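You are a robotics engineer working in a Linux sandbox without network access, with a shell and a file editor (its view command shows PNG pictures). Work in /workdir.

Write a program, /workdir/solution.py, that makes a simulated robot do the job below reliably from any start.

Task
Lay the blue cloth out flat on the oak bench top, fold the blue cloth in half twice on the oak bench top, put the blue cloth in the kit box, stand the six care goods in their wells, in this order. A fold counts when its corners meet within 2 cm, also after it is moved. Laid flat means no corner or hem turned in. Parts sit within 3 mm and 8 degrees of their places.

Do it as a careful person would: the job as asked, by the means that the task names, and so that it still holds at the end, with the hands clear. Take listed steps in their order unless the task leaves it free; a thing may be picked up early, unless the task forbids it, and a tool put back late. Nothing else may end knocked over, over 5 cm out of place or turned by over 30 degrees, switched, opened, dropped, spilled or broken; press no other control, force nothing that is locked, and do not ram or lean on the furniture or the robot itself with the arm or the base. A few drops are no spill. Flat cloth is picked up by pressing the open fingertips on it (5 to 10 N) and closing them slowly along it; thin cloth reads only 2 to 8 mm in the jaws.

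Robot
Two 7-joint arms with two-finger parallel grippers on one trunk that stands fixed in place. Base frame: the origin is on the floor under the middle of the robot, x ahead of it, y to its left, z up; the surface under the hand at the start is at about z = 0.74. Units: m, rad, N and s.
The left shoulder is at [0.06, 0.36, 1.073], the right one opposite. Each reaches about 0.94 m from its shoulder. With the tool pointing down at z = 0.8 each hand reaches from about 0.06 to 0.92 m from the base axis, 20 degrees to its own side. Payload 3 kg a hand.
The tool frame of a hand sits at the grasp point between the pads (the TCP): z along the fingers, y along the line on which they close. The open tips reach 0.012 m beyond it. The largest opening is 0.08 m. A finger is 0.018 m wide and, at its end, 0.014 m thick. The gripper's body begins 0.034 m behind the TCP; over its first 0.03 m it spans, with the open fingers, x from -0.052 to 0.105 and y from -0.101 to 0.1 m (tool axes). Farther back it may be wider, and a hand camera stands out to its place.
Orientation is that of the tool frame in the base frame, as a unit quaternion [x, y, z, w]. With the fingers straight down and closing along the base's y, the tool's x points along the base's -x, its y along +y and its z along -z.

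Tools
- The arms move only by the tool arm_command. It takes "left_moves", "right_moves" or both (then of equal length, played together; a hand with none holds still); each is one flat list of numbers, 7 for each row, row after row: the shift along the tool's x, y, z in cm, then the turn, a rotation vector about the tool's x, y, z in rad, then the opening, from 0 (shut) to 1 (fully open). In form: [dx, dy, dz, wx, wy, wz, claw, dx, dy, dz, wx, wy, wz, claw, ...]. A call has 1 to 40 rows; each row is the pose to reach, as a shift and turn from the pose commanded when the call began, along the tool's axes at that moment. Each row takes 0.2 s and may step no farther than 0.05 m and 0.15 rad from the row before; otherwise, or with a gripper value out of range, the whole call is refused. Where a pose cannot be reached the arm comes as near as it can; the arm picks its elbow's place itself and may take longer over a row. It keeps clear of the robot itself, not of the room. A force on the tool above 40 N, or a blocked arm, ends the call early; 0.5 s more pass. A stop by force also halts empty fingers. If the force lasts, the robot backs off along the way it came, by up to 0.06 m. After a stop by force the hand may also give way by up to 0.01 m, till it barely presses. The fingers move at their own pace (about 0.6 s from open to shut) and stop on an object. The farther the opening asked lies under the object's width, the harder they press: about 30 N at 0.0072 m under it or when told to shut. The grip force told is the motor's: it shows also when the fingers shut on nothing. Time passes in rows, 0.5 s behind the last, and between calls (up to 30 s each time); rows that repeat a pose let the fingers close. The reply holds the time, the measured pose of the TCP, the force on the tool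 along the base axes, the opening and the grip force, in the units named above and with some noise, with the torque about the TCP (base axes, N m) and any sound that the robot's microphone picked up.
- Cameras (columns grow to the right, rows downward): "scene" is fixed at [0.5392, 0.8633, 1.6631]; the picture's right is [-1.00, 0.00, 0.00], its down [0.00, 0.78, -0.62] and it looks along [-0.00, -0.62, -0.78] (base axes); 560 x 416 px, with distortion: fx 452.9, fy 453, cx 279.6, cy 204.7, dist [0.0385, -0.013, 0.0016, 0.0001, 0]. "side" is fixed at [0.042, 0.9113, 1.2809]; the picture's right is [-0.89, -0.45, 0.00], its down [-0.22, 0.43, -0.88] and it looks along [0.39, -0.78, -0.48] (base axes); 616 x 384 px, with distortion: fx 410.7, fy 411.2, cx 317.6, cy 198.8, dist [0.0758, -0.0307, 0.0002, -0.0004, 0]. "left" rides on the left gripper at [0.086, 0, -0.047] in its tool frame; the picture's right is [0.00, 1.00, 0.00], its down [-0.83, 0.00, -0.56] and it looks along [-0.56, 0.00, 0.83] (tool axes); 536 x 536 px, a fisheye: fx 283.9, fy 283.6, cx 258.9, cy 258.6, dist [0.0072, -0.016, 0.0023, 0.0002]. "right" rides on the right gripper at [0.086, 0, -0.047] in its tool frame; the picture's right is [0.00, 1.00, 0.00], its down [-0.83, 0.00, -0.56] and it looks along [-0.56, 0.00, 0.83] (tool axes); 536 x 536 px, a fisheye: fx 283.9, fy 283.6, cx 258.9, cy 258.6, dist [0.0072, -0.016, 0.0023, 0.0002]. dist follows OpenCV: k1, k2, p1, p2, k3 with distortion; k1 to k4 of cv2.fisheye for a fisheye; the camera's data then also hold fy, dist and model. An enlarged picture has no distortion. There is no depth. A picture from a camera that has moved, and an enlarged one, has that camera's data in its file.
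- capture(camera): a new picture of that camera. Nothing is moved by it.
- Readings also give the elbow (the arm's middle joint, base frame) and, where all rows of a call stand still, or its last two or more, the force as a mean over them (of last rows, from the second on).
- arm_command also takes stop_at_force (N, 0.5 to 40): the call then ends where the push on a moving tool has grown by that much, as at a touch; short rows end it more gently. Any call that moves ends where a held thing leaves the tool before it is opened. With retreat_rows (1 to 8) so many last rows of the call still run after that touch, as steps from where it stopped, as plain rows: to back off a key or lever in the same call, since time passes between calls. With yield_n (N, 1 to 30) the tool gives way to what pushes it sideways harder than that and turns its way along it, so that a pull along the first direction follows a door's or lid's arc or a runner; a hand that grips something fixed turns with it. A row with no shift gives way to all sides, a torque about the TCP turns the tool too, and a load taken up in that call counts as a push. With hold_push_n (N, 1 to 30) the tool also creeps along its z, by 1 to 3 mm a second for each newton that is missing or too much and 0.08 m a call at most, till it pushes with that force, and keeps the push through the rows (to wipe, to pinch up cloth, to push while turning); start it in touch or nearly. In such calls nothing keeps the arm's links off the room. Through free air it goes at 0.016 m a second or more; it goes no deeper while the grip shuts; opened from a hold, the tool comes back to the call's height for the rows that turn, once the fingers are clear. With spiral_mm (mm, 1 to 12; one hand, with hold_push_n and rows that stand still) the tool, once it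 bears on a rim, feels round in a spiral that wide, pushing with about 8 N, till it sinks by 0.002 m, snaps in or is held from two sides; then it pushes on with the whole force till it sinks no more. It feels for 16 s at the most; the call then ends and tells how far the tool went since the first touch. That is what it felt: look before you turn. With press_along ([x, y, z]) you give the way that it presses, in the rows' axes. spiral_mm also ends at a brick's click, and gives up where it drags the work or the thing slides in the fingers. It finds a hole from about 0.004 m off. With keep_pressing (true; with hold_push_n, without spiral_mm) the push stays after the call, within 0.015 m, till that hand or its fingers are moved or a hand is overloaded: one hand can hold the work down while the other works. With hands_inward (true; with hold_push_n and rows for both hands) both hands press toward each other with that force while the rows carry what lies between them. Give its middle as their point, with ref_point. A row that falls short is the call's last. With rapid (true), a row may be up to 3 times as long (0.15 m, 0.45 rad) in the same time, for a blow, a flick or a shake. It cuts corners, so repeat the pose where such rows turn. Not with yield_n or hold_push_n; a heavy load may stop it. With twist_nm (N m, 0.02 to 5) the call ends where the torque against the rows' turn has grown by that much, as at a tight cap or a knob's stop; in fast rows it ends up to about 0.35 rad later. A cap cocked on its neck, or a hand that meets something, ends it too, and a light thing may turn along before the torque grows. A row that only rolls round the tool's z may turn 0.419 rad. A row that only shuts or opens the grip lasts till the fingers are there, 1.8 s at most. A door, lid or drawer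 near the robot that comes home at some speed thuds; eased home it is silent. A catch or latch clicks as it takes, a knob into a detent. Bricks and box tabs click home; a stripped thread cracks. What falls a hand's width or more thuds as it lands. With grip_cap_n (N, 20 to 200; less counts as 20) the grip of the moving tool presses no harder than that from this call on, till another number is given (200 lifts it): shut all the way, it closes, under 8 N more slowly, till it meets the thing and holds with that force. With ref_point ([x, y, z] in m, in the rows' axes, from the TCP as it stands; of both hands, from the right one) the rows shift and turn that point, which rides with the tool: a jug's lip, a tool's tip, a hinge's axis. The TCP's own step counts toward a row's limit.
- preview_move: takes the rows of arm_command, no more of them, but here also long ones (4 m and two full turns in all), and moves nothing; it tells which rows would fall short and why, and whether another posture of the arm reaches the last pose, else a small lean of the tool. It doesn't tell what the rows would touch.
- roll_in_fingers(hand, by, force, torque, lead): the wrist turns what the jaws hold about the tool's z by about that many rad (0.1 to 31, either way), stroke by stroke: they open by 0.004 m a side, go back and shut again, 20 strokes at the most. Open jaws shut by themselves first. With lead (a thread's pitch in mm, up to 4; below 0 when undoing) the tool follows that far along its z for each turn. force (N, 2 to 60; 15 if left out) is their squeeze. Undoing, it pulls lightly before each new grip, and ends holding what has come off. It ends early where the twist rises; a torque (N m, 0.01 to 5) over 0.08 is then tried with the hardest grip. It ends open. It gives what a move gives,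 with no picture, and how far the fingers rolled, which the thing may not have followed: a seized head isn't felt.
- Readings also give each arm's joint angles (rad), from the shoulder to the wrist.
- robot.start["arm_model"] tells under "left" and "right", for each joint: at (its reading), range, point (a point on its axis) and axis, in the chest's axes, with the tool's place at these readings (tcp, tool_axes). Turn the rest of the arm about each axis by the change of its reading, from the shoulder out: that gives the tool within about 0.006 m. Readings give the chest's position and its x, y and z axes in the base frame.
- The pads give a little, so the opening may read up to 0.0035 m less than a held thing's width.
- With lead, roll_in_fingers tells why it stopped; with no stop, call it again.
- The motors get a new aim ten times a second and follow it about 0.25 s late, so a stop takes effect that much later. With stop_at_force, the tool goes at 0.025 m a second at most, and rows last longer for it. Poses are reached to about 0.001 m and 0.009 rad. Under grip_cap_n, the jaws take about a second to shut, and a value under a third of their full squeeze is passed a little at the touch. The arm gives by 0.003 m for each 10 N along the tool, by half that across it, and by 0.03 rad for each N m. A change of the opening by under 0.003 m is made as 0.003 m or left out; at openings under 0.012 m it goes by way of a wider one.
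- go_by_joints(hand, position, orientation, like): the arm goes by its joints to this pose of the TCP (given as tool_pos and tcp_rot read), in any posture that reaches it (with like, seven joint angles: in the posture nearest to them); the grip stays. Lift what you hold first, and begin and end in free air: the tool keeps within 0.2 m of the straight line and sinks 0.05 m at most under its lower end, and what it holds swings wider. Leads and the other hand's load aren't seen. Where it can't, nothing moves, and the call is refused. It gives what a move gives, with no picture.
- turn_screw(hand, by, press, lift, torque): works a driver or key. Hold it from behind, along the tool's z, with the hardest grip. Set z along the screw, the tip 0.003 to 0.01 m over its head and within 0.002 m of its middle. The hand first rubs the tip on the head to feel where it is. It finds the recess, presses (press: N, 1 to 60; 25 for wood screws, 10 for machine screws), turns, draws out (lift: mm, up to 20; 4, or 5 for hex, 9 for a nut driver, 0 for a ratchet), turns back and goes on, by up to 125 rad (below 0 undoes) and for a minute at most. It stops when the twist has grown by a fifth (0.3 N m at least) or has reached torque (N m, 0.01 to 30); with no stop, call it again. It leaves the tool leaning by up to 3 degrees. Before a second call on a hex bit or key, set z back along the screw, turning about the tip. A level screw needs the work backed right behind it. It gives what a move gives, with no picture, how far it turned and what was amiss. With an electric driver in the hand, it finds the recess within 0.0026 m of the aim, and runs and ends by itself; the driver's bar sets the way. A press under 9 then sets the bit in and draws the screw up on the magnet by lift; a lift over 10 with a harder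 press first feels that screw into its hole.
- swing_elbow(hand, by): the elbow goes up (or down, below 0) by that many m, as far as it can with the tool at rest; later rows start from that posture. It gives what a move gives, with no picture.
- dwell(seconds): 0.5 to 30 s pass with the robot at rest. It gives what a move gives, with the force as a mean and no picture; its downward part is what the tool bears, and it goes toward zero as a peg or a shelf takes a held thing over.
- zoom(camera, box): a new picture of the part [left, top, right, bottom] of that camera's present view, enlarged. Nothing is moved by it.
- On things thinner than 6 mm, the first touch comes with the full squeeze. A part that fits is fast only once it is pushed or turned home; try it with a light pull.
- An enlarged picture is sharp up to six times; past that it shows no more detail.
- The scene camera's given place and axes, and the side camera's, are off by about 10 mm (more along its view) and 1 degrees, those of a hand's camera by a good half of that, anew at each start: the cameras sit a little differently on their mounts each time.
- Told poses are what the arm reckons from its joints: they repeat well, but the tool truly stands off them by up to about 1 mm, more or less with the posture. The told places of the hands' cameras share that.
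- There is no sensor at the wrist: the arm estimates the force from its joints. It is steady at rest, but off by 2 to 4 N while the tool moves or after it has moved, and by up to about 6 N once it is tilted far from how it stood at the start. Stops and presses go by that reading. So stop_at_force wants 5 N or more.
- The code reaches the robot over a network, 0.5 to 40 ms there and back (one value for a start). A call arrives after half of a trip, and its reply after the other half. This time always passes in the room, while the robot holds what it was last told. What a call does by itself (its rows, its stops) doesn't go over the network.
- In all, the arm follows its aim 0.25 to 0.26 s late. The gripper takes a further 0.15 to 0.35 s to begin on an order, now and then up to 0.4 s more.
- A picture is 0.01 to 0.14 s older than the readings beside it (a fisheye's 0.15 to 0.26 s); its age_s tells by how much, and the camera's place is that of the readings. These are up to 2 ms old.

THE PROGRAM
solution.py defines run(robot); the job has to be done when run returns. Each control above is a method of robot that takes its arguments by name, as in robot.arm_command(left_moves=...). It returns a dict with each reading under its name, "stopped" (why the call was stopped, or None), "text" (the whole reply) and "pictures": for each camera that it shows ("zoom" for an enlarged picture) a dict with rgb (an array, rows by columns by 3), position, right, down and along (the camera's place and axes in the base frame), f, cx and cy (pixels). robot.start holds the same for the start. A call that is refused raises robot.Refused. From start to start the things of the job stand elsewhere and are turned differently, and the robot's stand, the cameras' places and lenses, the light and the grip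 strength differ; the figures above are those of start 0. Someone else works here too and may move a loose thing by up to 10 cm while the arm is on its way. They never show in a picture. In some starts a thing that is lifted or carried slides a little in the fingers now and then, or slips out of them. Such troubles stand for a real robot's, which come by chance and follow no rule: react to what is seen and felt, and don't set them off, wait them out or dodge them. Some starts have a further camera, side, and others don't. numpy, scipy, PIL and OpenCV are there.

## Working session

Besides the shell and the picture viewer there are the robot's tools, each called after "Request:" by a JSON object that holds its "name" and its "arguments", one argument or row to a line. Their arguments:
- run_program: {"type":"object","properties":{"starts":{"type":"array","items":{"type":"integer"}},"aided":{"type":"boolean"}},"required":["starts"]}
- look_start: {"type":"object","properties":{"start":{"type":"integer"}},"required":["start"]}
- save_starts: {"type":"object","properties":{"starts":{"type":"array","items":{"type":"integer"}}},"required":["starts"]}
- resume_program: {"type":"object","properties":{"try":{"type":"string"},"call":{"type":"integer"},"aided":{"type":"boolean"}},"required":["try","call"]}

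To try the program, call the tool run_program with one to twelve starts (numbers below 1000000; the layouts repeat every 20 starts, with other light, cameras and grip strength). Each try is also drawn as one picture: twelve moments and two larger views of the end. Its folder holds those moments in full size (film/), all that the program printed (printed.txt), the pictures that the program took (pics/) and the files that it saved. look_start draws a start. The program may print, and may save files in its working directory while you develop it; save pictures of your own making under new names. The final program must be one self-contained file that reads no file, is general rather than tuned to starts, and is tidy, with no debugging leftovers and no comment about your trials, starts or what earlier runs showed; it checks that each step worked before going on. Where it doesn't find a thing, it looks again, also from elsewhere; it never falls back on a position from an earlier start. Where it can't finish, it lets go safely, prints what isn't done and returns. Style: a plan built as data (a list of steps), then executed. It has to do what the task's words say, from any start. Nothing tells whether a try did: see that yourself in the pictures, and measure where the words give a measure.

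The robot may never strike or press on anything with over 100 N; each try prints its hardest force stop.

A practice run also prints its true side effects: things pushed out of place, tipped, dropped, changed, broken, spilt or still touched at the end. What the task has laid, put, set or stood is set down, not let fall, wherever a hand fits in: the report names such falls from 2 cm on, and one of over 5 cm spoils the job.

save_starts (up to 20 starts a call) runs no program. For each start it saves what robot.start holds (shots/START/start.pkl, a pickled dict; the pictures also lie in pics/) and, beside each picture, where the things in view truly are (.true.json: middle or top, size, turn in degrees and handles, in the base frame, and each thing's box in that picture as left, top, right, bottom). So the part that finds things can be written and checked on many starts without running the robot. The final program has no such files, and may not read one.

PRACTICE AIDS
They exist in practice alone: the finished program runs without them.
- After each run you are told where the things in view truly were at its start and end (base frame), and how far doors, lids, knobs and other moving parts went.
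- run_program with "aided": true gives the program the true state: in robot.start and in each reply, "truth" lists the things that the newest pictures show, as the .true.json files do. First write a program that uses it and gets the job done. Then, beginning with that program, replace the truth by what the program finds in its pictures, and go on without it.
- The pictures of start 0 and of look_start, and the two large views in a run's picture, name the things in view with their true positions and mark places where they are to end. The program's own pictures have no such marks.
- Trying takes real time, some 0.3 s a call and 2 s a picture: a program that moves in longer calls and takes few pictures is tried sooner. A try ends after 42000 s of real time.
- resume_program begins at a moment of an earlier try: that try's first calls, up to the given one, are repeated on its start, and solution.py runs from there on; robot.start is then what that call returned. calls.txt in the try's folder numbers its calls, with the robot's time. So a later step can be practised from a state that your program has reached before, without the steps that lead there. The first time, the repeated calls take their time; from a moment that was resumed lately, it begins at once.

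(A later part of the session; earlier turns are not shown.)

```bash
cd /workdir && sed -n 1,420p src/g_cloth.py
```

```text
# ---------------------------------------------------------------- handling the cloth

TOUCH_Z = BENCH_Z + TIP + 0.006     # of the TCP, just short of pressing on the cloth
PINCH_GAP = 0.044
SWINGS = (0, -0.4, 0.4, -0.8, 0.8)


class Cloth:
    """Looks at the cloth, pinches it and lets it go."""

    def __init__(self, arms, room):
        self.arms, self.room = arms, room
        self.shape = None
        self.shunned = []           # hands and places at which a pinch has just failed

    def outline_in(self, view, grain=0.001):
        room = self.room
        low, high = room.edges[[0, 2]] + 0.003, room.edges[[1, 3]] - 0.003
        plan = view.plan(low, high, BENCH_Z + 0.002, grain)
        blue = ((warmth(plan) < -0.02) & (plan[..., 1] > plan[..., 0])).astype(np.uint8)
        box = room.bay + turned([(-0.11, -0.11), (-0.11, 0.11), (0.22, 0.11), (0.22, -0.11)], room.box_heading())
        in_box = cv2.fillConvexPoly(np.zeros_like(blue), np.int32((box - low)[:, ::-1] / grain), 1)
        blue &= (in_box == 0) | (plan[..., 1] > 1.28 * plan[..., 0] + 3)
        found = outlines(cv2.morphologyEx(blue, cv2.MORPH_OPEN, np.ones((3, 3))), low, grain)
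        outline, area = max(found, key=lambda f: f[1], default=(None, 0.0))
        return Shape(outline) if area > 0.004 else None

    def aside(self, hand):
        """Where a hand waits while the other one works on the cloth."""
        return Pose(0.58, self.room.work[1] + 0.44 * SIDE[hand], 0.96, -SIDE[hand] * np.pi / 2)

    def see(self, around=None):
        """Finds the cloth's outline from above; looks from elsewhere if it is not under the camera."""
        work = self.room.work
        if around is None:
            around = work if self.shape else work + [0, 0.15]
        for shift in ((0, 0), (0, 0.25), (0, -0.25), (0.15, 0.1), (-0.1, 0.1)):
            above = {h: view_pose(h, around - [0, 0.02 * SIDE[h]], -SIDE[h] * np.pi / 2, 0.38, 0.45) for h in HANDS}
            hand, other = sorted(HANDS, key=lambda h: norm(camera_place(above[h])[:2] - around) + 0.015 * SIDE[h])
            self.shape = self.outline_in(self.arms.look_from(hand, {other: self.aside(other), hand: above[hand]}))
            if self.shape and norm(self.shape.middle - around) < 0.13:
                return self.shape
            around = self.shape.middle if self.shape else work + shift
        raise Trouble("the cloth is not to be seen")

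    def pinch_poses(self, hand, xy, ridge, gap, swings=(0,)):
        """Poses that pinch up a ridge of about this heading at xy, the plainest first, with their cost."""
        middle, options = middle_yaw(hand, xy), []
        cramped = 4 * max(0.42 - norm(xy - SHOULDER[hand][:2]), 0.0)
        shunned = any(h == hand and norm(xy - place) < 0.01 for h, place in self.shunned)
        for flip, swing, pitch in product((0, np.pi), swings, (0, -0.15, 0.15, -0.3, 0.3, 0.45)):
            pose = pitched(xy, TOUCH_Z, wrap(ridge + flip + swing, middle), pitch, gap)
            if in_reach(hand, pose) and self.room.clearance(pose) > 0.004 and not shunned:
                options.append((cramped + 0.5 * abs(swing) + abs(pitch) + 0.03 * abs(pose.yaw - middle), pose))
        return sorted(options)

    def pinch_one(self, hand, *spot):
        options = self.pinch_poses(hand, *spot)
        if not options:
            raise Trouble(f"the {hand} hand cannot reach the cloth")
        return {hand: options[0][1]}

    def pinch_pair(self, spots, swings=(0,), turn=0.0):
        """The cost of poses for both hands that leave room between the arms, and the poses (None if there are none)."""
        options = [[(cost, pose, arm_balls(hand, pose)) for cost, pose in self.pinch_poses(hand, *spot, swings)
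                    if abs(pose.yaw + turn - middle_yaw(hand, self.room.work + [0, 0.12 * SIDE[hand]])) < 2.3]
                   for hand, spot in zip(HANDS, spots)]
        for left, right in sorted(product(*options), key=lambda pair: pair[0][0] + pair[1][0]):
            if room_between(left[2], right[2]) > 0.029:
                return left[0] + right[0], dict(left=left[1], right=right[1])
        return np.inf, None

    def come_down(self, poses):
        """Brings the fingertips to just over the cloth, two hands from outside; an idle hand steps aside."""
        if not poses:
            raise Trouble("the hands cannot both reach the cloth")
        arms = self.arms
        self.shunned += [(h, xy_of(p)) for h, p in poses.items()]
        ways = {h: arms.route(h, self.aside(h)) for h in HANDS}
        for hand, pose in poses.items():
            outside, above = (within_reach(hand, shifted(pose, by, 0.09)) for by in (apart(poses, hand), (0, 0)))
            ways[hand] = arms.route(hand, outside._replace(z=CLEAR_Z)) + [above, pose._replace(z=pose.z + 0.012)]
        arms.go(ways)
        arms.go({h: [p] for h, p in poses.items()}, step=0.012)

    def pinch(self, poses, drifts=None, force=7):
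        """Presses the open fingertips on the cloth and shuts them slowly, drifting so that no hem is strained."""
        arms = self.arms
        self.come_down(poses)
        arms.move({h: [shifted(p, drifts[h] * k if drifts else (0, 0))._replace(gap=p.gap * (1 - k))
                       for k in np.linspace(0, 1, 9)] for h, p in poses.items()}, lead=3, rest=6, hold_push_n=force)
        self.lift(poses, 0.03)
        self.check_hold(poses)

    def gather(self, poses):
        """Pushes up an arch of cloth and shuts the fingers on it once they are off the bench, so that it stays upright."""
        arms = self.arms
        self.come_down(poses)
        arms.move({h: [p] for h, p in poses.items()}, rest=5, hold_push_n=20)
        arms.move({h: [p._replace(z=arms.pose(h).z, gap=gap) for gap in np.linspace(p.gap, 0.028, 4)]
                   for h, p in poses.items()}, lead=2, rest=5, hold_push_n=20)
        self.lift(poses, 0.016, step=0.006, rest=1)
        arms.set_gap(poses, 0.0)
        self.check_hold(poses)

    def lift(self, hands, height, **options):
        self.arms.move({h: [shifted(self.arms.pose(h), (0, 0), height)] for h in hands}, **options)

    def check_hold(self, hands):
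        if min(map(self.arms.gap, hands)) < 0.0007:
            raise Trouble("the cloth is not in the fingers")
        self.shunned = []

    def press_and_slide(self, slides, gap):
        """Presses lightly on the cloth while the hands slide and the fingers open to this gap; then lifts them."""
        arms = self.arms
        poses = {h: arms.pose(h) for h in slides}
        arms.move({h: [shifted(p, slides[h] * k)._replace(gap=p.gap + (gap - p.gap) * k) for k in np.linspace(0, 1, 6)]
                   for h, p in poses.items()}, lead=3, rest=2, hold_push_n=5)
        self.rise(slides)
        self.shunned = []

    def rise(self, hands):
        poses = {h: self.arms.pose(h) for h in hands}
        self.arms.go({h: [within_reach(h, shifted(p, by, dz)) for by, dz in (((0, 0), 0.05), (apart(poses, h), 0.09))]
                      for h, p in poses.items()}, step=0.025)

    def carry(self, poses, stations, width=None):
        """The ways of one hand, or of two as a pair, through stations (middle, height over the bench, turn so far)."""
        ways = {hand: [] for hand in poses}
        for (middle, height, turn), (hand, pose) in product(stations, poses.items()):
            offset = xy_of(pose) - middle_of(poses)
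            xy = middle + turned(offset * width / 2 / norm(offset) if width else offset, turn)
            moved = Pose(*xy, BENCH_Z + height, pose.yaw + turn, *turned(pose[4:6], turn), 0.0)
            ways[hand].append(within_reach(hand, moved))
        return ways

    def let_go(self):
        """Lowers the cloth if it hangs from a hand, opens the fingers and takes the hands away."""
        arms = self.arms
        holding = [h for h in HANDS if arms.asked_gap[h] == 0 and arms.gap(h) > 0.0007]
        if holding:
            arms.move({h: [within_reach(h, arms.pose(h)._replace(z=min(arms.pose(h).z, BENCH_Z + 0.05)))] for h in holding})
            arms.set_gap(holding, 0.04)
        arms.part_hands()


def middle_of(poses):
    return np.mean([xy_of(pose) for pose in poses.values()], axis=0)


def apart(poses, hand):
    """A step away from the other hand, if there is one: the longer, the closer they are."""
    offset = xy_of(poses[hand]) - middle_of(poses)
    return (len(poses) - 1) * np.clip(0.15 - norm(offset), 0.02, 0.09) * unit(heading(offset))


# ---------------------------------------------------------------- spreading the cloth

class Spreader:
    """Works on the cloth until it lies flat."""

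    def __init__(self, cloth):
        self.cloth, self.arms, self.room = cloth, cloth.arms, cloth.room
        self.strokes = []           # their directions, since the cloth was last laid down
        self.held = []              # the places at which it was let go then
        self.largest = 0.0          # the share of its area that has shown at best
        self.stalls = 0             # how often in a row that has not grown

    def spread(self, rounds=40):
        self.strokes, self.held, self.largest, self.stalls = [], [], 0.0, 0
        for done in range(rounds):
            try:
                shape = self.cloth.see()
                if len(self.strokes) >= 2 and shape.is_flat(0.011 + 0.0004 * min(done, 15)):
                    return
                if shape.is_nearly_square() and len(self.strokes) < (4 if shape.share > 0.89 else 2):
                    self.smooth(shape)
                else:
                    self.rehang(shape)
            except Trouble as trouble:
                print("while spreading the cloth:", trouble)
                self.cloth.let_go()
        raise Trouble("the cloth does not lie flat")

    def rehang(self, shape):
        """Hangs the cloth by two corners and lays it down; where that has not helped, it takes other holds."""
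        self.stalls = 0 if shape.share > self.largest + 0.04 else self.stalls + 1
        self.largest, self.strokes = max(self.largest, shape.share), []
        square, doubled = shape.is_nearly_square(), shape.share < 0.65
        over = square and shape.share > 0.88 and max(tip.short for tip in shape.tips()) > BLUNT
        stuck = self.stalls >= (4 if shape.share < 0.7 else 9)
        poses = not stuck and self.best_pair(shape, self.held if square or self.stalls > doubled else [],
                                             deep=doubled and self.stalls % 2)
        if poses:
            self.stretch_and_lay(shape, poses, over)
            self.held = [xy_of(self.arms.pose(hand)) for hand in HANDS]
        else:
            self.largest, self.stalls, self.held = 0.0, 0, []
            self.tow(shape, aloft=stuck)

    def best_pair(self, shape, shunned, deep):
        """The poses for the two vertices that are most worth holding, or None."""
        dislike = 0.9 + 0.25 * max(self.stalls - 1, 0)
        pairs = [(pair_merit(shape, a, b) - dislike * sum(norm(v.xy - xy) < 0.08 for v in (a, b) for xy in shunned), a, b)
                 for a, b in permutations(shape.vertices, 2)
                 if norm(a.xy - b.xy) > 0.13 and abs(wrap(heading(a.xy - b.xy) - np.pi / 2)) < (1.62 if shunned else 1.45)]
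        best = (max((pair[0] for pair in pairs), default=0) - 1.5 - dislike * len(shunned), None)
        for merit, a, b in sorted(pairs, key=lambda pair: -pair[0]):
            if merit < best[0]:
                break
            spots = [spot_at(a, deep), spot_at(b, deep)]
            turn = wrap(np.pi / 2 - heading(spots[0][0] - spots[1][0]))
            cost, poses = self.cloth.pinch_pair(spots, SWINGS, turn)
            best = max(best, (merit - 0.5 * cost - 0.2 * abs(turn), poses), key=lambda option: option[0])
        return best[1]

    def tow(self, shape, aloft):
        """Drags the cloth to the work square; from the box's side, or if it is there already, it goes through the air."""
        cloth, work = self.cloth, self.room.work
        way = work - shape.middle
        hand = "right" if way[1] > 0.12 else "left"
        aloft = aloft or hand == "right" or norm(way) < 0.05
        ahead = shape.points[np.argmax((shape.points - shape.middle) @ way
                                       - 3 * np.abs(cross(shape.points - shape.middle, way)))]
        xy = shape.middle + (0.6 if aloft or shape.share > 0.4 else 0.1) * (ahead - shape.middle)
        poses = cloth.pinch_one(hand, xy, heading(way), 0.05, (0, -0.5, 0.5, -1.0, 1.0))
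        cloth.pinch(poses)
        if aloft:
            stations = [(xy, 0.30, 0), (work + [0.13, 0], 0.28, 0), (work - [0.11, 0], 0.03, 0)]
        else:
            stations = [(xy + way, 0.045, 0), (xy + way, 0.03, 0)]
        self.arms.go(cloth.carry(poses, stations), within=0.04)
        self.arms.set_gap([hand], 0.05)

    def stretch_and_lay(self, shape, poses, over):
        """Hangs the cloth from both hands, draws it taut and lays it down behind them, the other way up if `over`."""
        arms, cloth = self.arms, self.cloth
        across = xy_of(poses["left"]) - xy_of(poses["right"])
        turn = wrap(np.pi / 2 - heading(across))
        way = np.array([np.sign(cross(across, shape.middle - middle_of(poses))) * (-1 if over else 1), 0])
        give = {h: SIDE[h] * PINCH_GAP / 2 * abs(cross(unit(p.yaw), across)) / norm(across) for h, p in poses.items()}
        cloth.pinch(poses, {h: -give[h] * across / norm(across) * (norm(across) > 0.2) for h in HANDS})
        middle, end = middle_of(poses), self.room.work + way * (CLOTH_SIDE / 2 - 0.03)
        start = np.minimum(end - 0.33 * way + [0, 0.02], 0.80)
        arms.go(cloth.carry(poses, [(middle + (start - middle) * k ** 2, 0.10 + 0.21 * k ** 0.5, turn * k)
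                                    for k in np.linspace(0.1, 1, 5)], arms.span()), within=0.04)
        arms.move(cloth.carry(poses, [(start, 0.31, turn)], 0.35), step=0.005, stop_at_force=6)
        end[1] += max(0.0, arms.span() - 0.25) * 0.7
        slope = ((0, 0.29), (0.35, 0.235), (0.92, 0.035), (1, 0.03 if over else TOUCH_Z - BENCH_Z))
        arms.go(cloth.carry(poses, [(start + (end - start) * k, height, turn) for k, height in slope], arms.span()),
                step=0.035)
        if over:
            arms.set_gap(HANDS, PINCH_GAP)
            cloth.rise(HANDS)
        else:
            cloth.press_and_slide({h: 0.015 * way + [0, give[h]] for h in HANDS}, PINCH_GAP)

    def smooth(self, shape):
        """Strokes two opposite tips outward, presses them down and draws their diagonal straight."""
        def need(ends):
            across = ends[0].xy - ends[1].xy
            again = sum(abs(across @ way) > 0.3 for way in self.strokes)
            return max(end.short for end in ends) - 0.2 * norm(across) - again * (0.012 + (len(self.strokes) == 1))

        tips = [Tip(tip.xy - tip.short * tip.outward, tip.outward, tip.short) if tip.short > BLUNT
                else Tip(corner.xy, tip.outward, 0.0) for tip, corner in zip(shape.tips(), shape.corners)]
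        ends = dict(zip(HANDS, max((sorted(tips[i::2], key=lambda tip: -tip.xy[1]) for i in (0, 1)), key=need)))
        across = ends["left"].xy - ends["right"].xy
        outward = {h: SIDE[h] * across / norm(across) for h in HANDS}
        self.strokes.append(outward["left"])
        depth = {h: max(0.05, end.short + 0.03) for h, end in ends.items()}
        poses = self.cloth.pinch_pair([(ends[h].xy - depth[h] * outward[h], heading(across), 0.0) for h in HANDS], SWINGS)[1]
        self.cloth.come_down(poses)
        self.arms.go({h: [shifted(p, reach * outward[h], -0.002) for reach in (0, depth[h] - (0.014 if ends[h].short else 0.021))]
                      for h, p in poses.items()}, step=0.008)
        slack = max(CLOTH_SIDE * np.sqrt(2) - norm(across) - sum(end.short for end in ends.values()), 0.0)
        self.cloth.press_and_slide({h: outward[h] * min(slack / 2 + 0.003 + 1.5 * ends[h].short, 0.045) for h in HANDS}, 0.0)


def spot_at(vertex, deep):
    """Where to pinch a vertex of the outline, the heading of the ridge, and the opening. A deep pinch takes one layer."""
    inset = 0.055 if deep else np.clip(0.027 / np.tan(vertex.angle / 2), 0.02, 0.035)
    return vertex.xy + inset * unit(vertex.inward), vertex.inward, PINCH_GAP


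# ---------------------------------------------------------------- folding the cloth and putting it away

SCOOP_GAP = 0.034
SCOOP_DEPTH = 0.022             # of the finger that stands on the pack, from the pack's edge
TO_THE_RIGHT = np.array([0.0, -1.0])


def scoop_spot(shape, facing):
    """Where open fingers stand astride the pack's edge that faces this way, and that edge's own outward direction."""
    a, b = sorted((corner.xy for corner in shape.corners), key=lambda xy: xy @ facing)[2:]
    middle, way = (a + b) / 2, unit(wrap(heading(a - b) + np.pi / 2, heading(facing), np.pi))
    edge = shape.points[np.abs(cross(shape.points - middle, way)) < 0.01]
    return middle + way * (((edge - middle) @ way).max() - SCOOP_DEPTH + SCOOP_GAP / 2), way


class Folder:
    """Folds the flat cloth twice and draws it into the box."""

    def __init__(self, cloth):
        self.cloth, self.arms, self.room = cloth, cloth.arms, cloth.room

    def hang_and_lay(self, poses, lifts, turn, end, way, sweep, height):
        """Lifts the cloth by a fold until both halves hang, and lays them down together, the fold leading."""
        arms, cloth = self.arms, self.cloth
        start = end - way * sweep
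        arms.go(cloth.carry(poses, [*lifts, (start, 0.17, turn)]), step=0.025, rest=2)
        cloth.check_hold(poses)
        arms.go(cloth.carry(poses, [(start, height, turn), (end - 0.13 * way, 0.105, turn),
                                    (end - 0.015 * way, 0.03, turn), (end, 0.021, turn)]), step=0.025)

    def fold_first(self):
        """Pinches the middle line near both hems and lays the halves down towards the robot."""
        arms, cloth, work, way = self.arms, self.cloth, self.room.work, unit(np.pi)
        centre, lines = cloth.shape.middle_lines()
        line = max(lines, key=lambda line: abs(line[1]))
        line = line * np.sign(line[1]) * (1 - PINCH_GAP / norm(line))
        poses = cloth.pinch_pair([(centre + SIDE[h] * line / 2, heading(line), PINCH_GAP) for h in HANDS])[1]
        cloth.pinch(poses)
        self.hang_and_lay(poses, [(centre, 0.17, 0)], np.pi / 2 - heading(line), work + 0.085 * way, way, 0.26, 0.15)
        arms.set_gap(poses, 0.03)
        arms.go({h: [within_reach(h, shifted(arms.pose(h), way * 0.03, 0.02))] for h in poses}, step=0.02)
        cloth.rise(poses)
        if not cloth.see(work).is_oblong(CLOTH_SIDE / 2, CLOTH_SIDE, 0.012):
            raise Trouble("the halves do not lie on each other")

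    def lay_pack(self, poses, lifts, turn, sweep):
        """Lays what the left hand holds down beside the box, the fold towards it, and looks at it."""
        cloth, bay = self.cloth, self.room.bay
        end = np.array([bay[0], max(bay[1] + BAY_SIDE / 2 + 0.08, 0.0)])
        self.hang_and_lay(poses, lifts, turn, end, TO_THE_RIGHT, sweep, 0.16)
        self.arms.set_gap(poses, 0.02)
        cloth.rise(poses)
        if not cloth.see(end - 0.06 * TO_THE_RIGHT).is_oblong(CLOTH_SIDE / 2, CLOTH_SIDE / 2, 0.022):
            raise Trouble("the quarters do not lie on each other")

    def fold_second(self):
        """Gathers both plies at the middle of the oblong and lays its halves down together."""
        cloth = self.cloth
        centre, lines = cloth.shape.middle_lines()
        ridge = wrap(heading(min(lines, key=norm)), 0, np.pi)
        poses = cloth.pinch_one("left", centre, ridge, FULL_GAP)
        cloth.gather(poses)
        self.lay_pack(poses, [(centre, 0.17, 0)], -ridge, 0.29)

    def scoop(self, hand, pose, way):
        poses = {hand: shifted(pose, (0, 0), 0.004)}
        self.cloth.pinch(poses, {hand: -way * SCOOP_GAP / 2}, force=6)
        return poses

    def neaten(self, turns=5):
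        """Hangs the pack by its fold and lays it down the other way up, until its plies are in line."""
        cloth = self.cloth
        for done in range(turns):
            xy, way = scoop_spot(cloth.shape, TO_THE_RIGHT)
            pose = cloth.pinch_one("left", xy, heading(way) + np.pi / 2, SCOOP_GAP)["left"]
            yaw = wrap(pose.yaw + np.pi + heading(TO_THE_RIGHT) - heading(way), middle_yaw("left", xy))
            self.lay_pack(self.scoop("left", pose, way), [(xy - 0.05 * way, 0.10, 0), (xy - 0.10 * way, 0.17, 0)],
                          yaw - pose.yaw, 0.26)
            if cloth.shape.is_oblong(CLOTH_SIDE / 2, CLOTH_SIDE / 2, 0.006 + 0.0004 * done):
                return
        raise Trouble("the corners do not meet")

    def stow(self):
        """Scoops up the pack's fold with the right hand and draws the pack over the rim into the box."""
        arms, cloth, room = self.arms, self.cloth, self.room
        room.look_at_box()
        into = unit(room.box_heading())
        xy, way = scoop_spot(cloth.shape, into)
        turn = wrap(heading(into) - heading(way))
        stations = [(xy + 0.015 * way, 0.055, 0)] + [
            (room.bay + into * along, height, turn)
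            for along, height in ((-0.11, 0.067), (-0.02, 0.067), (0.045, 0.028), (0.062, 0.023))]
        options = [(min(room.goods_clearance(p) for p in cloth.carry({"right": pose}, stations)["right"]), cost, pose)
                   for cost, pose in cloth.pinch_poses("right", xy, heading(way) + np.pi / 2, SCOOP_GAP)]
        if not options:
            raise Trouble("the right hand cannot reach the pack")
        poses = self.scoop("right", min(options, key=lambda option: option[1] - 50 * min(option[0], 0.015))[2], way)
        arms.go(cloth.carry(poses, stations), step=0.02)
        arms.set_gap(poses, 0.024)
        cloth.rise(poses)
        room.look_at_box()
        self.check_stowed()

    def check_stowed(self, within=0.012):
        room = self.room
        shape = self.cloth.see(room.bay)
        if np.abs(turned(shape.points - room.bay, -room.box_heading())).max() > BAY_SIDE / 2:
            raise Trouble("the cloth is not inside the box")
        if not shape.is_oblong(CLOTH_SIDE / 2, CLOTH_SIDE / 2, within):
            raise Trouble("the cloth has not stayed folded")
```

```bash
cd /workdir && cat src/d_shape.py src/h_plan.py dev/hooks.py dev/res.py dev/full.py dev/k.py dev/x.py
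```

```text
# ---------------------------------------------------------------- the cloth's outline

CLOTH_SIDE = 0.285
BLUNT = 0.0095                  # a corner that falls this short is turned in
STEP = 0.002                    # between the points of an outline

# inward: heading of the bisector; squareness: near 1 for a right angle with straight legs
Vertex = namedtuple("Vertex", "index xy inward angle squareness")
# xy: where two hems would meet; short: how far before that the cloth ends
Tip = namedtuple("Tip", "xy outward short")


def cross(a, b):
    return a[..., 0] * b[..., 1] - a[..., 1] * b[..., 0]


class Shape:
    """The outline of the cloth from above, counter-clockwise."""

    def __init__(self, outline):
        ring = np.vstack([outline, outline[:1]])
        run = np.r_[0, np.cumsum(norm(np.diff(ring, axis=0)))]
        points = np.array([np.interp(np.arange(0, run[-1], STEP), run, column) for column in ring.T]).T
        area = cross(points, np.roll(points, -1, 0)).sum() / 2
        self.points, self.area = points[::int(np.sign(area))], abs(area)
        self.share = self.area / CLOTH_SIDE ** 2
        moments = cv2.moments(np.float32(self.points))
        self.middle = np.array([moments["m10"], moments["m01"]]) / moments["m00"]
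        self.frame = frame = cv2.boxPoints(cv2.minAreaRect(np.float32(self.points * 1000))) / 1000
        self.centre = frame.mean(0)
        self.sides = sorted((frame[1] - frame[0], frame[2] - frame[1]), key=norm)
        self.missing = norm(frame[:, None] - self.points).min(1).max()      # of the worst corner of the frame
        self.vertices = self.find_vertices()
        self.corners = [max(self.vertices, key=lambda v: v.xy @ (corner - self.centre), default=None) for corner in frame]

    def stretch(self, first, last):
        return self.points[np.arange(first, last + 1) % len(self.points)]

    def find_vertices(self, leg=14):
        ahead, behind = (np.roll(self.points, k, 0) - self.points for k in (-leg, leg))
        angle = np.arctan2(cross(ahead, behind), (ahead * behind).sum(1)) % (2 * np.pi)
        sharpest = np.min([np.roll(angle, k) for k in range(-leg, leg + 1)], axis=0)
        vertices = []
        for i in np.flatnonzero((angle == sharpest) & (angle < 2.4)):
            legs = [self.stretch(i + 2, i + 25), self.stretch(i - 25, i - 2)[::-1]]
            opening = (heading(legs[1][-1] - legs[1][0]) - heading(legs[0][-1] - legs[0][0])) % (2 * np.pi)
            squareness = np.exp(-((opening - np.pi / 2) / 0.35) ** 2 - (max(map(bulge, legs)) / 0.005) ** 2)
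            vertices.append(Vertex(i, self.points[i], heading(ahead[i]) + angle[i] / 2, angle[i], squareness))
        return vertices

    def bulge_between(self, a, b):
        """How far the outline strays from the straight line between two vertices, on the nearer way round."""
        i, j = sorted((a.index, b.index))
        return min(bulge(self.stretch(i, j)), bulge(self.stretch(j, i + len(self.points))))

    def spans(self, apart):
        """The lengths between corners that are so many apart: 1 for the hems, 2 for the diagonals."""
        places = np.array([corner.xy for corner in self.corners])
        return norm(places - np.roll(places, -apart, 0))

    def is_nearly_square(self):
        return (self.share > 0.80 and len(self.vertices) >= 4 and self.spans(1).min() > 0.17 and self.missing < 0.055
                and norm(self.sides[1]) < CLOTH_SIDE + 0.035 and max(tip.short for tip in self.tips()) < 0.035)

    def tip_at(self, corner):
        """Extends the two hems near a corner of the frame until they meet."""
        outward = unit(heading(corner - self.centre))
        near = self.points[np.abs(norm(self.points - corner) - 0.075) < 0.03]
        hems = [near[side * cross(near - corner, outward) > 0] for side in (1, -1)]
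        (p, u), (q, v) = ((hem.mean(0), np.linalg.svd(hem - hem.mean(0))[2][0]) for hem in hems)
        meet = p + u * cross(q - p, v) / cross(u, v)
        return Tip(meet, outward, float(((meet - self.points) @ outward).min()))

    def tips(self):
        return [self.tip_at(corner) for corner in self.frame]

    def middle_lines(self):
        """The middle of the four corners, and the two lines that join the middles of opposite hems."""
        places = np.array([corner.xy for corner in self.corners])
        middles = (places + np.roll(places, -1, 0)) / 2
        return places.mean(0), middles[:2] - middles[2:]

    def is_flat(self, slack):
        """Whether all four tips show, and no hem or diagonal is short by more than this."""
        return (self.is_nearly_square() and self.share > 0.93 and max(tip.short for tip in self.tips()) < BLUNT
                and max(corner.angle for corner in self.corners) < 2.0 and self.spans(1).min() > CLOTH_SIDE - slack
                and self.spans(2).min() > np.sqrt(2) * (CLOTH_SIDE - slack))

    def is_oblong(self, short, long, within):
        """Whether it fills a rectangle of this size out to its corners."""
        size = norm(np.array(self.sides))
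        return bool(len(self.vertices) >= 4 and np.abs(size - [short, long]).max() < within
                    and self.missing < within + 0.004 and self.area > (size[0] - within) * (size[1] - within))


def bulge(points):
    chord = points[-1] - points[0]
    return np.abs(cross(points - points[0], chord)).max() / max(norm(chord), 1e-6)


def pair_merit(shape, a, b):
    """How likely two vertices are the ends of one hem."""
    length = norm(a.xy - b.xy)
    hem = np.exp(-(shape.bulge_between(a, b) / 0.025) ** 2 - ((length - CLOTH_SIDE + 0.005) / 0.03) ** 2)
    pointed = sum(min(2.4 - vertex.angle, 0.8) for vertex in (a, b))
    return a.squareness + b.squareness + 2 * hem + 0.5 * pointed + 2 * (1 - abs(length / CLOTH_SIDE - 1))


# ---------------------------------------------------------------- the plan

# undo: how to let go after a failure; back: how many steps earlier to begin again; vital: later steps depend on it
Step = namedtuple("Step", "name action undo tries back vital", defaults=(3, 0, True))


def make_plan(arms):
    room = Room(arms)
    goods, cloth = Goods(arms, room), Cloth(arms, room)
    spreader, folder = Spreader(cloth), Folder(cloth)
    return [
        Step("look over the bench", room.survey, arms.part_hands),
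        *[Step(f"get the {good.name} out of the cloth's way", partial(goods.clear_away, good), goods.let_go,
               tries=5, vital=False) for good in GOODS],
        Step("lay the cloth out flat", spreader.spread, cloth.let_go, tries=2),
        Step("fold the cloth in half", folder.fold_first, cloth.let_go, tries=6, back=1),
        Step("fold the cloth in half again", folder.fold_second, cloth.let_go, tries=6, back=2),
        Step("bring the cloth's corners together", folder.neaten, cloth.let_go, tries=6, back=3),
        Step("put the cloth in the kit box", folder.stow, cloth.let_go, tries=5, back=4),
        *[Step(f"stand the {good.name} in its well", partial(goods.stand_in_well, good), goods.let_go,
               tries=5, vital=False) for good in GOODS],
        Step("have every good in its well", goods.check_all, goods.let_go, tries=4, back=len(GOODS), vital=False),
        Step("have the cloth still folded in the box", partial(folder.check_stowed, 0.015), arms.part_hands,
             tries=2, vital=False),
    ]


def execute(plan):
    """Takes the steps in their order, repeating those that fail. Returns the names of those not done."""
    failures, done, index = Counter(), set(), 0
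    while index < len(plan):
        step = plan[index]
        try:
            step.action()
            done.add(index)
            index += 1
        except Trouble as trouble:
            print(f"could not {step.name}: {trouble}")
            with suppress(Trouble):
                step.undo()
            failures[index] += 1
            done -= set(range(index - step.back, index + 1)) if step.vital else {index}
            if failures[index] < step.tries:
                index -= step.back
            elif step.vital:
                break
            else:
                failures[index] = 0
                index += 1
    return [step.name for index, step in enumerate(plan) if index not in done]


def run(robot):
    arms = Arms(robot)
    left_undone = execute(make_plan(arms))
    with suppress(Trouble):
        arms.travel({hand: parked(hand) for hand in HANDS})
    print("not done: " + "; ".join(left_undone) if left_undone else "the job is done")

# ================= development hooks
import time as _time, pickle as _pickle
_T0=_time.time(); _N=[0,0]; _ARMS=[None]; TAG=['']
_print=print
def log(*a):
    with open('log.txt','a') as f, np.printoptions(precision=4,suppress=True,linewidth=200): _print(*a,file=f)
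def truth(name):
    for t in _ARMS[0].readings.get('truth') or []:
        if t['name']==name: return t
_TR={}
_call=Arms.call
def _logged(self,control,**kw):
    _ARMS[0]=self
    try: r=_call(self,control,**kw)
    except Trouble as e:
        log('REFUSED',control,e); raise
    _N[0]+=1
    for t in r.get('truth') or []: _TR[t['name']]=t
    if control in('capture','zoom'):
        _N[1]+=1; cam=kw['camera']; c=truth('blue cloth')
        _pickle.dump({'pic':r['pictures'][cam if control=='capture' else 'zoom'],'cloth':c,'mount':self.mount.get(cam),'truth':r.get('truth'),'st':{k:v for k,v in self.readings.items() if k not in('pictures','text','truth')}},open(f'snap{_N[1]:03d}_{TAG[0]}_{cam}.pkl','wb'))
        log(f'#{_N[0]} snap{_N[1]} {cam} {TAG[0]}',(c.get('own_corners'),c.get('lies_open'),c.get('top_z')) if c else '')
    else:
        hs=[h for h in HANDS if h+'_moves' in kw or kw.get('hand')==h]
        n=max([len(kw.get(h+'_moves',[]))//7 for h in HANDS])
        msg=f"#{_N[0]} {control if control!='arm_command' else ''} n={n} {({k:v for k,v in kw.items() if 'moves' not in k and k not in('like','position','orientation','press_along')}) or ''} real={_time.time()-_T0:.0f} clk={r.get('clock')}"
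        if control=='preview_move': msg+=' '+r['text']
        else:
            for h in hs: msg+=f" {h[0].upper()}={np.round(self.pose(h)[:6],4).tolist()} F={r.get(h+'_force')} o={r.get(h+'_opening')} g={r.get(h+'_gripper_force')} e={r.get(h+'_elbow')[1]} q3={r.get(h+'_joint angles')[2]}"
            if r.get('stopped'): msg+=' STOP '+str(r['stopped'])[:200]
            extra=[l for l in r['text'].split('\n') if any(w in l for w in('short','reach','sound','heard','limit','left the')) and not r.get('stopped')]
            if extra: msg+='\nTEXT '+' | '.join(extra)[:400]
        log(msg)
    return r
Arms.call=_logged
_STARTS={(0.6581,0.2306):0,(0.4804,0.0669):1,(0.483,0.0473):2,(0.5956,0.2632):3,(0.676,0.1743):4,(0.5148,0.1834):5,(0.4802,0.0689):6,(0.5914,0.1984):7,(0.4807,0.2654):8,(0.5423,0.1109):9,(0.6035,0.1539):10,(0.6719,0.0375):11,(0.5235,0.2892):12,(0.5981,0.2269):13,(0.5152,0.0684):14,(0.603,0.1384):15,(0.4085,-0.0387):16,(0.4698,0.2728):17,(0.6165,0.19):18,(0.4077,0.0501):19}
def start_id(robot):
    p=np.array(robot.start['left_tool_pos'][:2]); return min(_STARTS.items(),key=lambda kv:np.linalg.norm(p-kv[0]))[1]
def thing(robot,name):
    return [t for t in robot.start['truth'] if t['name']==name][0]

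def report(tag,s=None):
    t=_TR['blue cloth']; c=np.array(t['own_corners'])
    log('SHAPE',tag,*(('area',round(s.area/CLOTH_SIDE**2,3),'frame',np.int32(norm(np.array(s.sides))*1000),'miss',int(s.missing*1000),*((np.int32(s.spans(1)*1000),np.int32(s.spans(2)[:2]*1000)) if s.is_nearly_square() else ())) if s else ()),'| open',t['lies_open'],'top',t['top_z'],np.int32([1000*norm(c[i]-c[j]) for i,j in((0,1),(1,2),(2,3),(3,0),(0,2),(1,3))]),np.int32(np.round((c-c.mean(0))[:,:2]*1000)).tolist())
def rebuild(robot,base,gaps=None):
    import glob,re
    a=Arms(robot); room=Room(a); d=f'/workdir/runs/{base}'
    for h in HANDS: a.mount[h]=_pickle.load(open(sorted(glob.glob(f'{d}/snap*see*_{h}.pkl'))[-1],'rb'))['mount']
    l=[l for l in open(d+'/log.txt') if l.startswith('edges')][0]; v=np.array(list(map(float,re.findall(r'-?\d+\.\d*',l))))
    room.edges,room.bay,room.work=v[:4],v[4:6],v[6:8]; a.walls=(v[1]+.005,v[2]-.005)
    room.wells={g:room.bay+[0,-.145] for g in GOODS}
    for f in sorted(glob.glob(f'{d}/snap*.pkl')):
        for t in _pickle.load(open(f,'rb'))['truth'] or []: _TR[t['name']]=t
    room.goods={g:np.array(_TR[g.name]['centre'][:2]) for g in GOODS}
    C=Cloth(a,room); C.shape=True
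    a.asked_gap={h:a.gap(h) if a.gap(h)>.01 else 0.0 for h in HANDS}
    return a,room,C
def variant():
    import fcntl
    with open('/workdir/queue.txt','r+') as f:
        fcntl.flock(f,fcntl.LOCK_EX); L=f.read().strip().split('\n'); f.seek(0); f.truncate(); f.write('\n'.join(L[1:]))
    log('VARIANT',L[0]); return eval('dict('+L[0]+')')
import sys as _sys
V={}
def minutes(): return (_time.time()-_T0)/60
def safely(fn,*a,**k):
    try: fn(*a,**k)
    except Late: raise
    except Exception as e: log('HOOKERR',repr(e))
def after(owner,name,fn):
    f=getattr(owner,name) if owner else globals()[name]
    def g(*a,**k):
        r=f(*a,**k); safely(fn,r,*a,**k); return r
    setattr(owner,name,g) if owner else globals().__setitem__(name,g)
def before(owner,name,fn):
    f=getattr(owner,name)
    def g(*a,**k): safely(fn,*a,**k); return f(*a,**k)
    setattr(owner,name,g)
def found(good,p):
    t=_TR.get(good.name)
    if t: log('found',good.name,'stands' if stands(p) else 'lies','fit',round(p.fit,2),'err',np.round((middle_of_good(good,p)-t['centre'])*1000,1),'tilt',t.get('tilt'),round(np.degrees(np.arccos(p.axis[2]))),'yaw',t.get('yaw'),round(np.degrees(heading(p.axis))))
_K=[0]; _ACT=['']
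def _seen(s,*a,**k):
    who=_sys._getframe(3).f_code.co_name; up=_sys._getframe(4).f_code.co_name
    tag={'fold_first':'f1','check_stowed':'box','lay_pack':'f2' if up=='fold_second' else 'turn'}.get(who)
    if not tag: tag=_K[0]; _K[0]+=1
    if 'blue cloth' in _TR: report(tag,s)
after(Cloth,'see',_seen)
after(Room,'survey',lambda r,s:log('edges',s.edges,'bay',s.bay,'work',s.work))
after(None,'locate',lambda r,v,g,*a:found(g,r))
after(None,'fit_slide',lambda r,v,g,f:log('slide',round((r.foot-f)[2]*1000),'fit',round(r.fit,2)))
after(Room,'follow_box',lambda r,*a,**k:log('follow',r))
after(None,'fit_level',lambda r,s,p:_sys._getframe(3).f_code.co_name=='hover_over' and found(s[0].good,r))
before(Goods,'grip',lambda s,pl,p,h:log('pick',h.good.name,np.array(p[:6]),h[1:]))
before(Goods,'release',lambda s:log('release',np.array(s.arms.pose('right')[:3])))
before(Cloth,'check_hold',lambda s,hs:log('hold',{h:s.arms.gap(h) for h in hs}))
before(Spreader,'smooth',lambda s,sh:_ACT.__setitem__(0,'SMOOTH '+str([round(t.short*1000) for t in sh.tips()])))
before(Spreader,'tow',lambda s,sh,aloft:_ACT.__setitem__(0,f'TOW {aloft}'))
before(Spreader,'stretch_and_lay',lambda s,sh,p,o:_ACT.__setitem__(0,f'LAY {o} {s.stalls}'))
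def _down(s,poses): log(_ACT[0] or 'DOWN',[np.array(p[:4]) for p in (poses or {}).values()]); _ACT[0]=''
before(Cloth,'come_down',_down)
def print(*a): _print(*a); log('TROUBLE' if a[0].startswith('while') else 'FAILED' if a[0].startswith('could') else 'RESULT',*a)
class Late(Exception): pass
def _late(*a):
    if minutes()>V.get('limit',85): raise Late
before(Spreader,'rehang',_late); before(Spreader,'smooth',_late)
_oblong=Shape.is_oblong; _TURNS=[0]
def _ob(self,a,b,w):
    if _sys._getframe(1).f_code.co_name=='neaten':
        log('NEAT',_oblong(self,a,b,w))
        if _sys._getframe(1).f_locals['done']+1<V.get('turns',1): return False
    return _oblong(self,a,b,w)
Shape.is_oblong=_ob
def traced(plan):
    def act(step):
        log('STEP',step.name,'call',_N[0]); TAG[0]='see_'+'-'.join(step.name.split()[:3:2]+step.name.split()[-1:]); step.action()
    return [s._replace(action=partial(act,s)) for s in plan]
def topple(a,room,G,C,seed):
    R='right'; rng=np.random.default_rng(seed)
    s=C.see(); poses=C.pinch_one('left',s.middle,0.,.05,(0,.5,-.5,1,-1)); C.pinch(poses); a.go(C.carry(poses,[(s.middle,.2,0),(room.work+[0,.38],.1,0),(room.work+[0,.38],.04,0)])); a.set_gap(['left'],.05)
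    for k,g in enumerate(GOODS):
        TAG[0]='top'
        try:
            G.pick(g,G.find(g)); p=a.pose(R); xy=xy_of(p)+(room.wells[g]-xy_of(p))*rng.uniform(.2,1.1); xy[0]=max(xy[0],room.edges[0]+.15)
            a.reach(within_reach(R,pitched(xy,.85,p.yaw,.5,0.))); a.set_gap([R],.07); a.call('dwell',seconds=2); a.look(R); log('LYING',_TR[g.name])
        except Trouble as e: log('TOPPLE',e)
def run(robot):
    V.update(variant()); a=Arms(robot); plan=make_plan(a); room=plan[0].action.__self__; G=plan[-2].action.__self__; C=plan[7].action.__self__.cloth; plan=traced(plan)
    try:
        if V.get('topple'): execute(plan[:1]); topple(a,room,G,C,V['topple']); log('UNDONE',execute(plan[-8:-1]))
        elif V.get('quick'): execute(plan[:1]); C.see(); log('UNDONE',execute(plan[-3:-2]))
        else: log('UNDONE',execute(plan))
    except Late: log('LATE')
    a.travel({h:parked(h) for h in HANDS}); a.call('capture',camera='scene')
    for g in GOODS: t=_TR[g.name]; log('END',g.name,t['centre'],t.get('tilt'),np.round((t['centre'][:2]-room.wells[g])*1000))
    report('end')
V={}
def corners(): return np.array(_TR['blue cloth']['own_corners'])
def tell(tag):
    c=corners(); t=_TR['blue cloth']; log('RES',tag,'open',t['lies_open'],np.int32([1000*norm(c[i]-c[j]) for i,j in((0,1),(1,2),(2,3),(3,0),(0,2),(1,3))]),np.int32(1000*(c-[0,0,.74])).tolist())
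def closeup(a,k,tag,size=50):
    TAG[0]=tag; r=a.call('capture',camera='scene'); p=r['pictures']['scene']; tell(tag)
    for cam in('scene','side'):
        p=a.robot.start['pictures'].get(cam) if cam=='side' and 'pictures' in a.robot.start else p
        if cam=='side':
            try: p=a.call('capture',camera='side')['pictures']['side']
            except Trouble: continue
        d=(corners()[k]-p['position']); u=p['cx']+p['f']*(d@p['right'])/(d@p['along']); v=p['cy']+p['f']*(d@p['down'])/(d@p['along'])
        with suppress(Trouble): a.call('zoom',camera=cam,box=[int(u-size),int(v-size),int(u+size),int(v+size)])
def near_look(a,C,h,k,tag):
    c=corners(); out=unit(heading(c[k,:2]-c[:,:2].mean(0))); yaw=wrap(heading(-out),middle_yaw(h,c[k,:2])); o='right' if h=='left' else 'left'
    for y in(yaw,yaw+np.pi):
        p=Pose(*c[k,:2],.80,wrap(y,middle_yaw(h,c[k,:2])))
        if in_reach(h,p): a.travel({h:p,o:C.aside(o)},rest=1); TAG[0]=tag; a.look(h); return
def run(robot):
    V.update(variant()); a,room,C=rebuild(robot,'053_start62'); Sp=Spreader(C); TAG[0]='see'; s=C.see(room.work); tell('begin')
    c=corners(); vs=[min(s.vertices,key=lambda v:norm(v.xy-c[k,:2])) for k in(2,1)]
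    poses=C.pinch_pair([(v.xy+[-.034,-SIDE[h]*.016],np.pi/2,PINCH_GAP) for h,v in zip(HANDS,vs)])[1]; across=xy_of(poses['left'])-xy_of(poses['right'])
    give={h:SIDE[h]*PINCH_GAP/2*abs(cross(unit(p.yaw),across))/norm(across) for h,p in poses.items()}
    C.pinch(poses,{h:-give[h]*across/norm(across) for h in HANDS}); m=middle_of(poses); turn=0; start=np.array([.72,.1]); way=np.array([-1.,0])
    a.go(C.carry(poses,[(m+(start-m)*k**2,.1+.24*k**.5,0) for k in np.linspace(.1,1,5)],a.span()),within=.04,rest=3); w=a.span()
    start=np.array([.76,.1]); end=room.work+way*.09
    a.go(C.carry(poses,[(start+(end-start)*k,h,0) for k,h in((0,.29),(.35,.235),(.92,.035),(1,.03))],w),step=.035); a.set_gap(HANDS,PINCH_GAP); C.rise(HANDS)
    TAG[0]='see'; s=C.see(room.work); tell('over')
    for up in(.0012,.0003,-.0005):
        c=corners(); out=unit(heading(c[3,:2]-c[1,:2])); edge=((s.points-c[3,:2])@out).max(); log('RES edge',edge)
        if edge<.008: break
        poses=C.pinch_pair([(c[3,:2]-.025*out,heading(out),0.),(c[3,:2]-.22*out,heading(out),0.)],SWINGS)[1]; C.come_down(poses)
        a.move({h:[poses[h]] for h in HANDS},rest=5,hold_push_n=8)
        p=poses['left']._replace(z=a.pose('left').z+up)
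        a.move({'right':[a.pose('right')]},rest=3,hold_push_n=12,keep_pressing=True)
        a.move({'left':[p,shifted(p,out*(.025+2*edge+.01))]},step=.008)
        C.rise(poses); TAG[0]='see'; s=C.see(room.work); tell('slid')
    near_look(a,C,'left',3,'near')
V={}
def hurry(step): return False
def found(*a): pass
def hang(*a): pass
def corners(): return np.array(_TR['blue cloth']['own_corners'])
def plies(c,way):
    o=np.argsort(-c[:,:2]@way); (Lb,Ub),(Lt,Ut)=[sorted(e,key=lambda i:c[i,2]) for e in(o[:2],o[2:])]; return Ub,Lb,Lt,Ut
def tell(tag,o,way,hung=False):
    c=corners(); Ub,Lb,Lt,Ut=o; f=lambda d:[int(round(1000*(-d[2] if hung else -d[:2]@way))),int(round(1000*d[0]))]
    log('RES',tag,[f(c[i]-c[Lb]) for i in(Ub,Lt,Ut)],'gap',int(1000*norm(c[:,None,:2]-c[:,:2]).max()),'top',_TR['blue cloth']['top_z'])
def peek(a,tag):
    TAG[0]=tag; a.call('capture',camera='scene')
def run(robot):
    V.update(variant()); a,room,C=rebuild(robot,V.get('base','039_start54')); g=V.get; L='left'; way=unit(-np.pi/2)
    TAG[0]='see'; s=C.see(room.work); report('f1',s); o=plies(corners(),way)
    if g('iron'):
        centre,lines=s.middle_lines(); long=max(lines,key=norm); long=long/norm(long); spine=centre-[norm(min(lines,key=norm))/2-g('in',.006),0]
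        for k in g('spots',(0,.045,-.045,.09,-.09,.118,-.118)):
            p=C.pinch_poses(L,spine+k*long,heading(long)+np.pi/2,.016)[0][1]; p=p._replace(z=p.z+.006)
            if k==0: C.come_down({L:p})
            else: a.go({L:[shifted(a.pose(L),(0,0),.018),shifted(p,(0,0),.012),p]})
            a.move({L:[p]},rest=6,hold_push_n=g('iron'))
        C.rise([L]); s=C.see(room.work); report('f1',s)
    centre,lines=s.middle_lines(); ridge=wrap(heading(min(lines,key=norm)),0,np.pi)
    poses=C.pinch_one(L,centre+g('off',0)*unit(ridge)-way*g('bias',0),ridge,g('gap',FULL_GAP)); p=poses[L]; F=g('force',20)
    C.come_down(poses); a.move({L:[p]},rest=5,hold_push_n=F)
    a.move({L:[p._replace(z=a.pose(L).z,gap=x) for x in np.linspace(p.gap,g('narrow',.028),4)]},lead=2,rest=5,hold_push_n=F)
    C.lift(poses,g('up',.016),step=.006,rest=1); a.set_gap(poses,0.); log('hold',a.gap(L))
    end=np.array([room.bay[0],max(room.bay[1]+.23,0.)]); start=end-way*(g('sweep',.16)+.13); turn=wrap(heading(way)+np.pi/2-ridge,0,np.pi); roll=g('roll',0)
    def at(xy,h,r=0,t=turn): return within_reach(L,Pose(*xy,BENCH_Z+h,p.yaw+t,*(-way*r),0.))
    a.go({L:[at(xy_of(p),.17,0,0),at(start,.17)]},step=.025,rest=2)
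    if g('peek'): a.go({'right':[Pose(.62,start[1]-.26,.86,np.pi/2,0,.3)]}); TAG[0]='hang'; a.look('right'); tell('hang',o,way,True); a.go({'right':[C.aside('right')]})
    low=max(.021,.103*np.sin(roll)-.034*np.cos(roll)+.006)
    a.go({L:[at(start,.16,roll),at(end-.13*way,.105,roll),at(end-.015*way,low+.009,roll),at(end,low,roll)]},step=.025)
    a.set_gap(poses,.02)
    if roll: a.go({L:[shifted(a.pose(L),way*.02,.012)]},step=.012)
    C.rise(poses); TAG[0]='see'; s=C.see(end-.06*way); report('f2',s); tell('f2',o,way); return a,room,C,s,o
```

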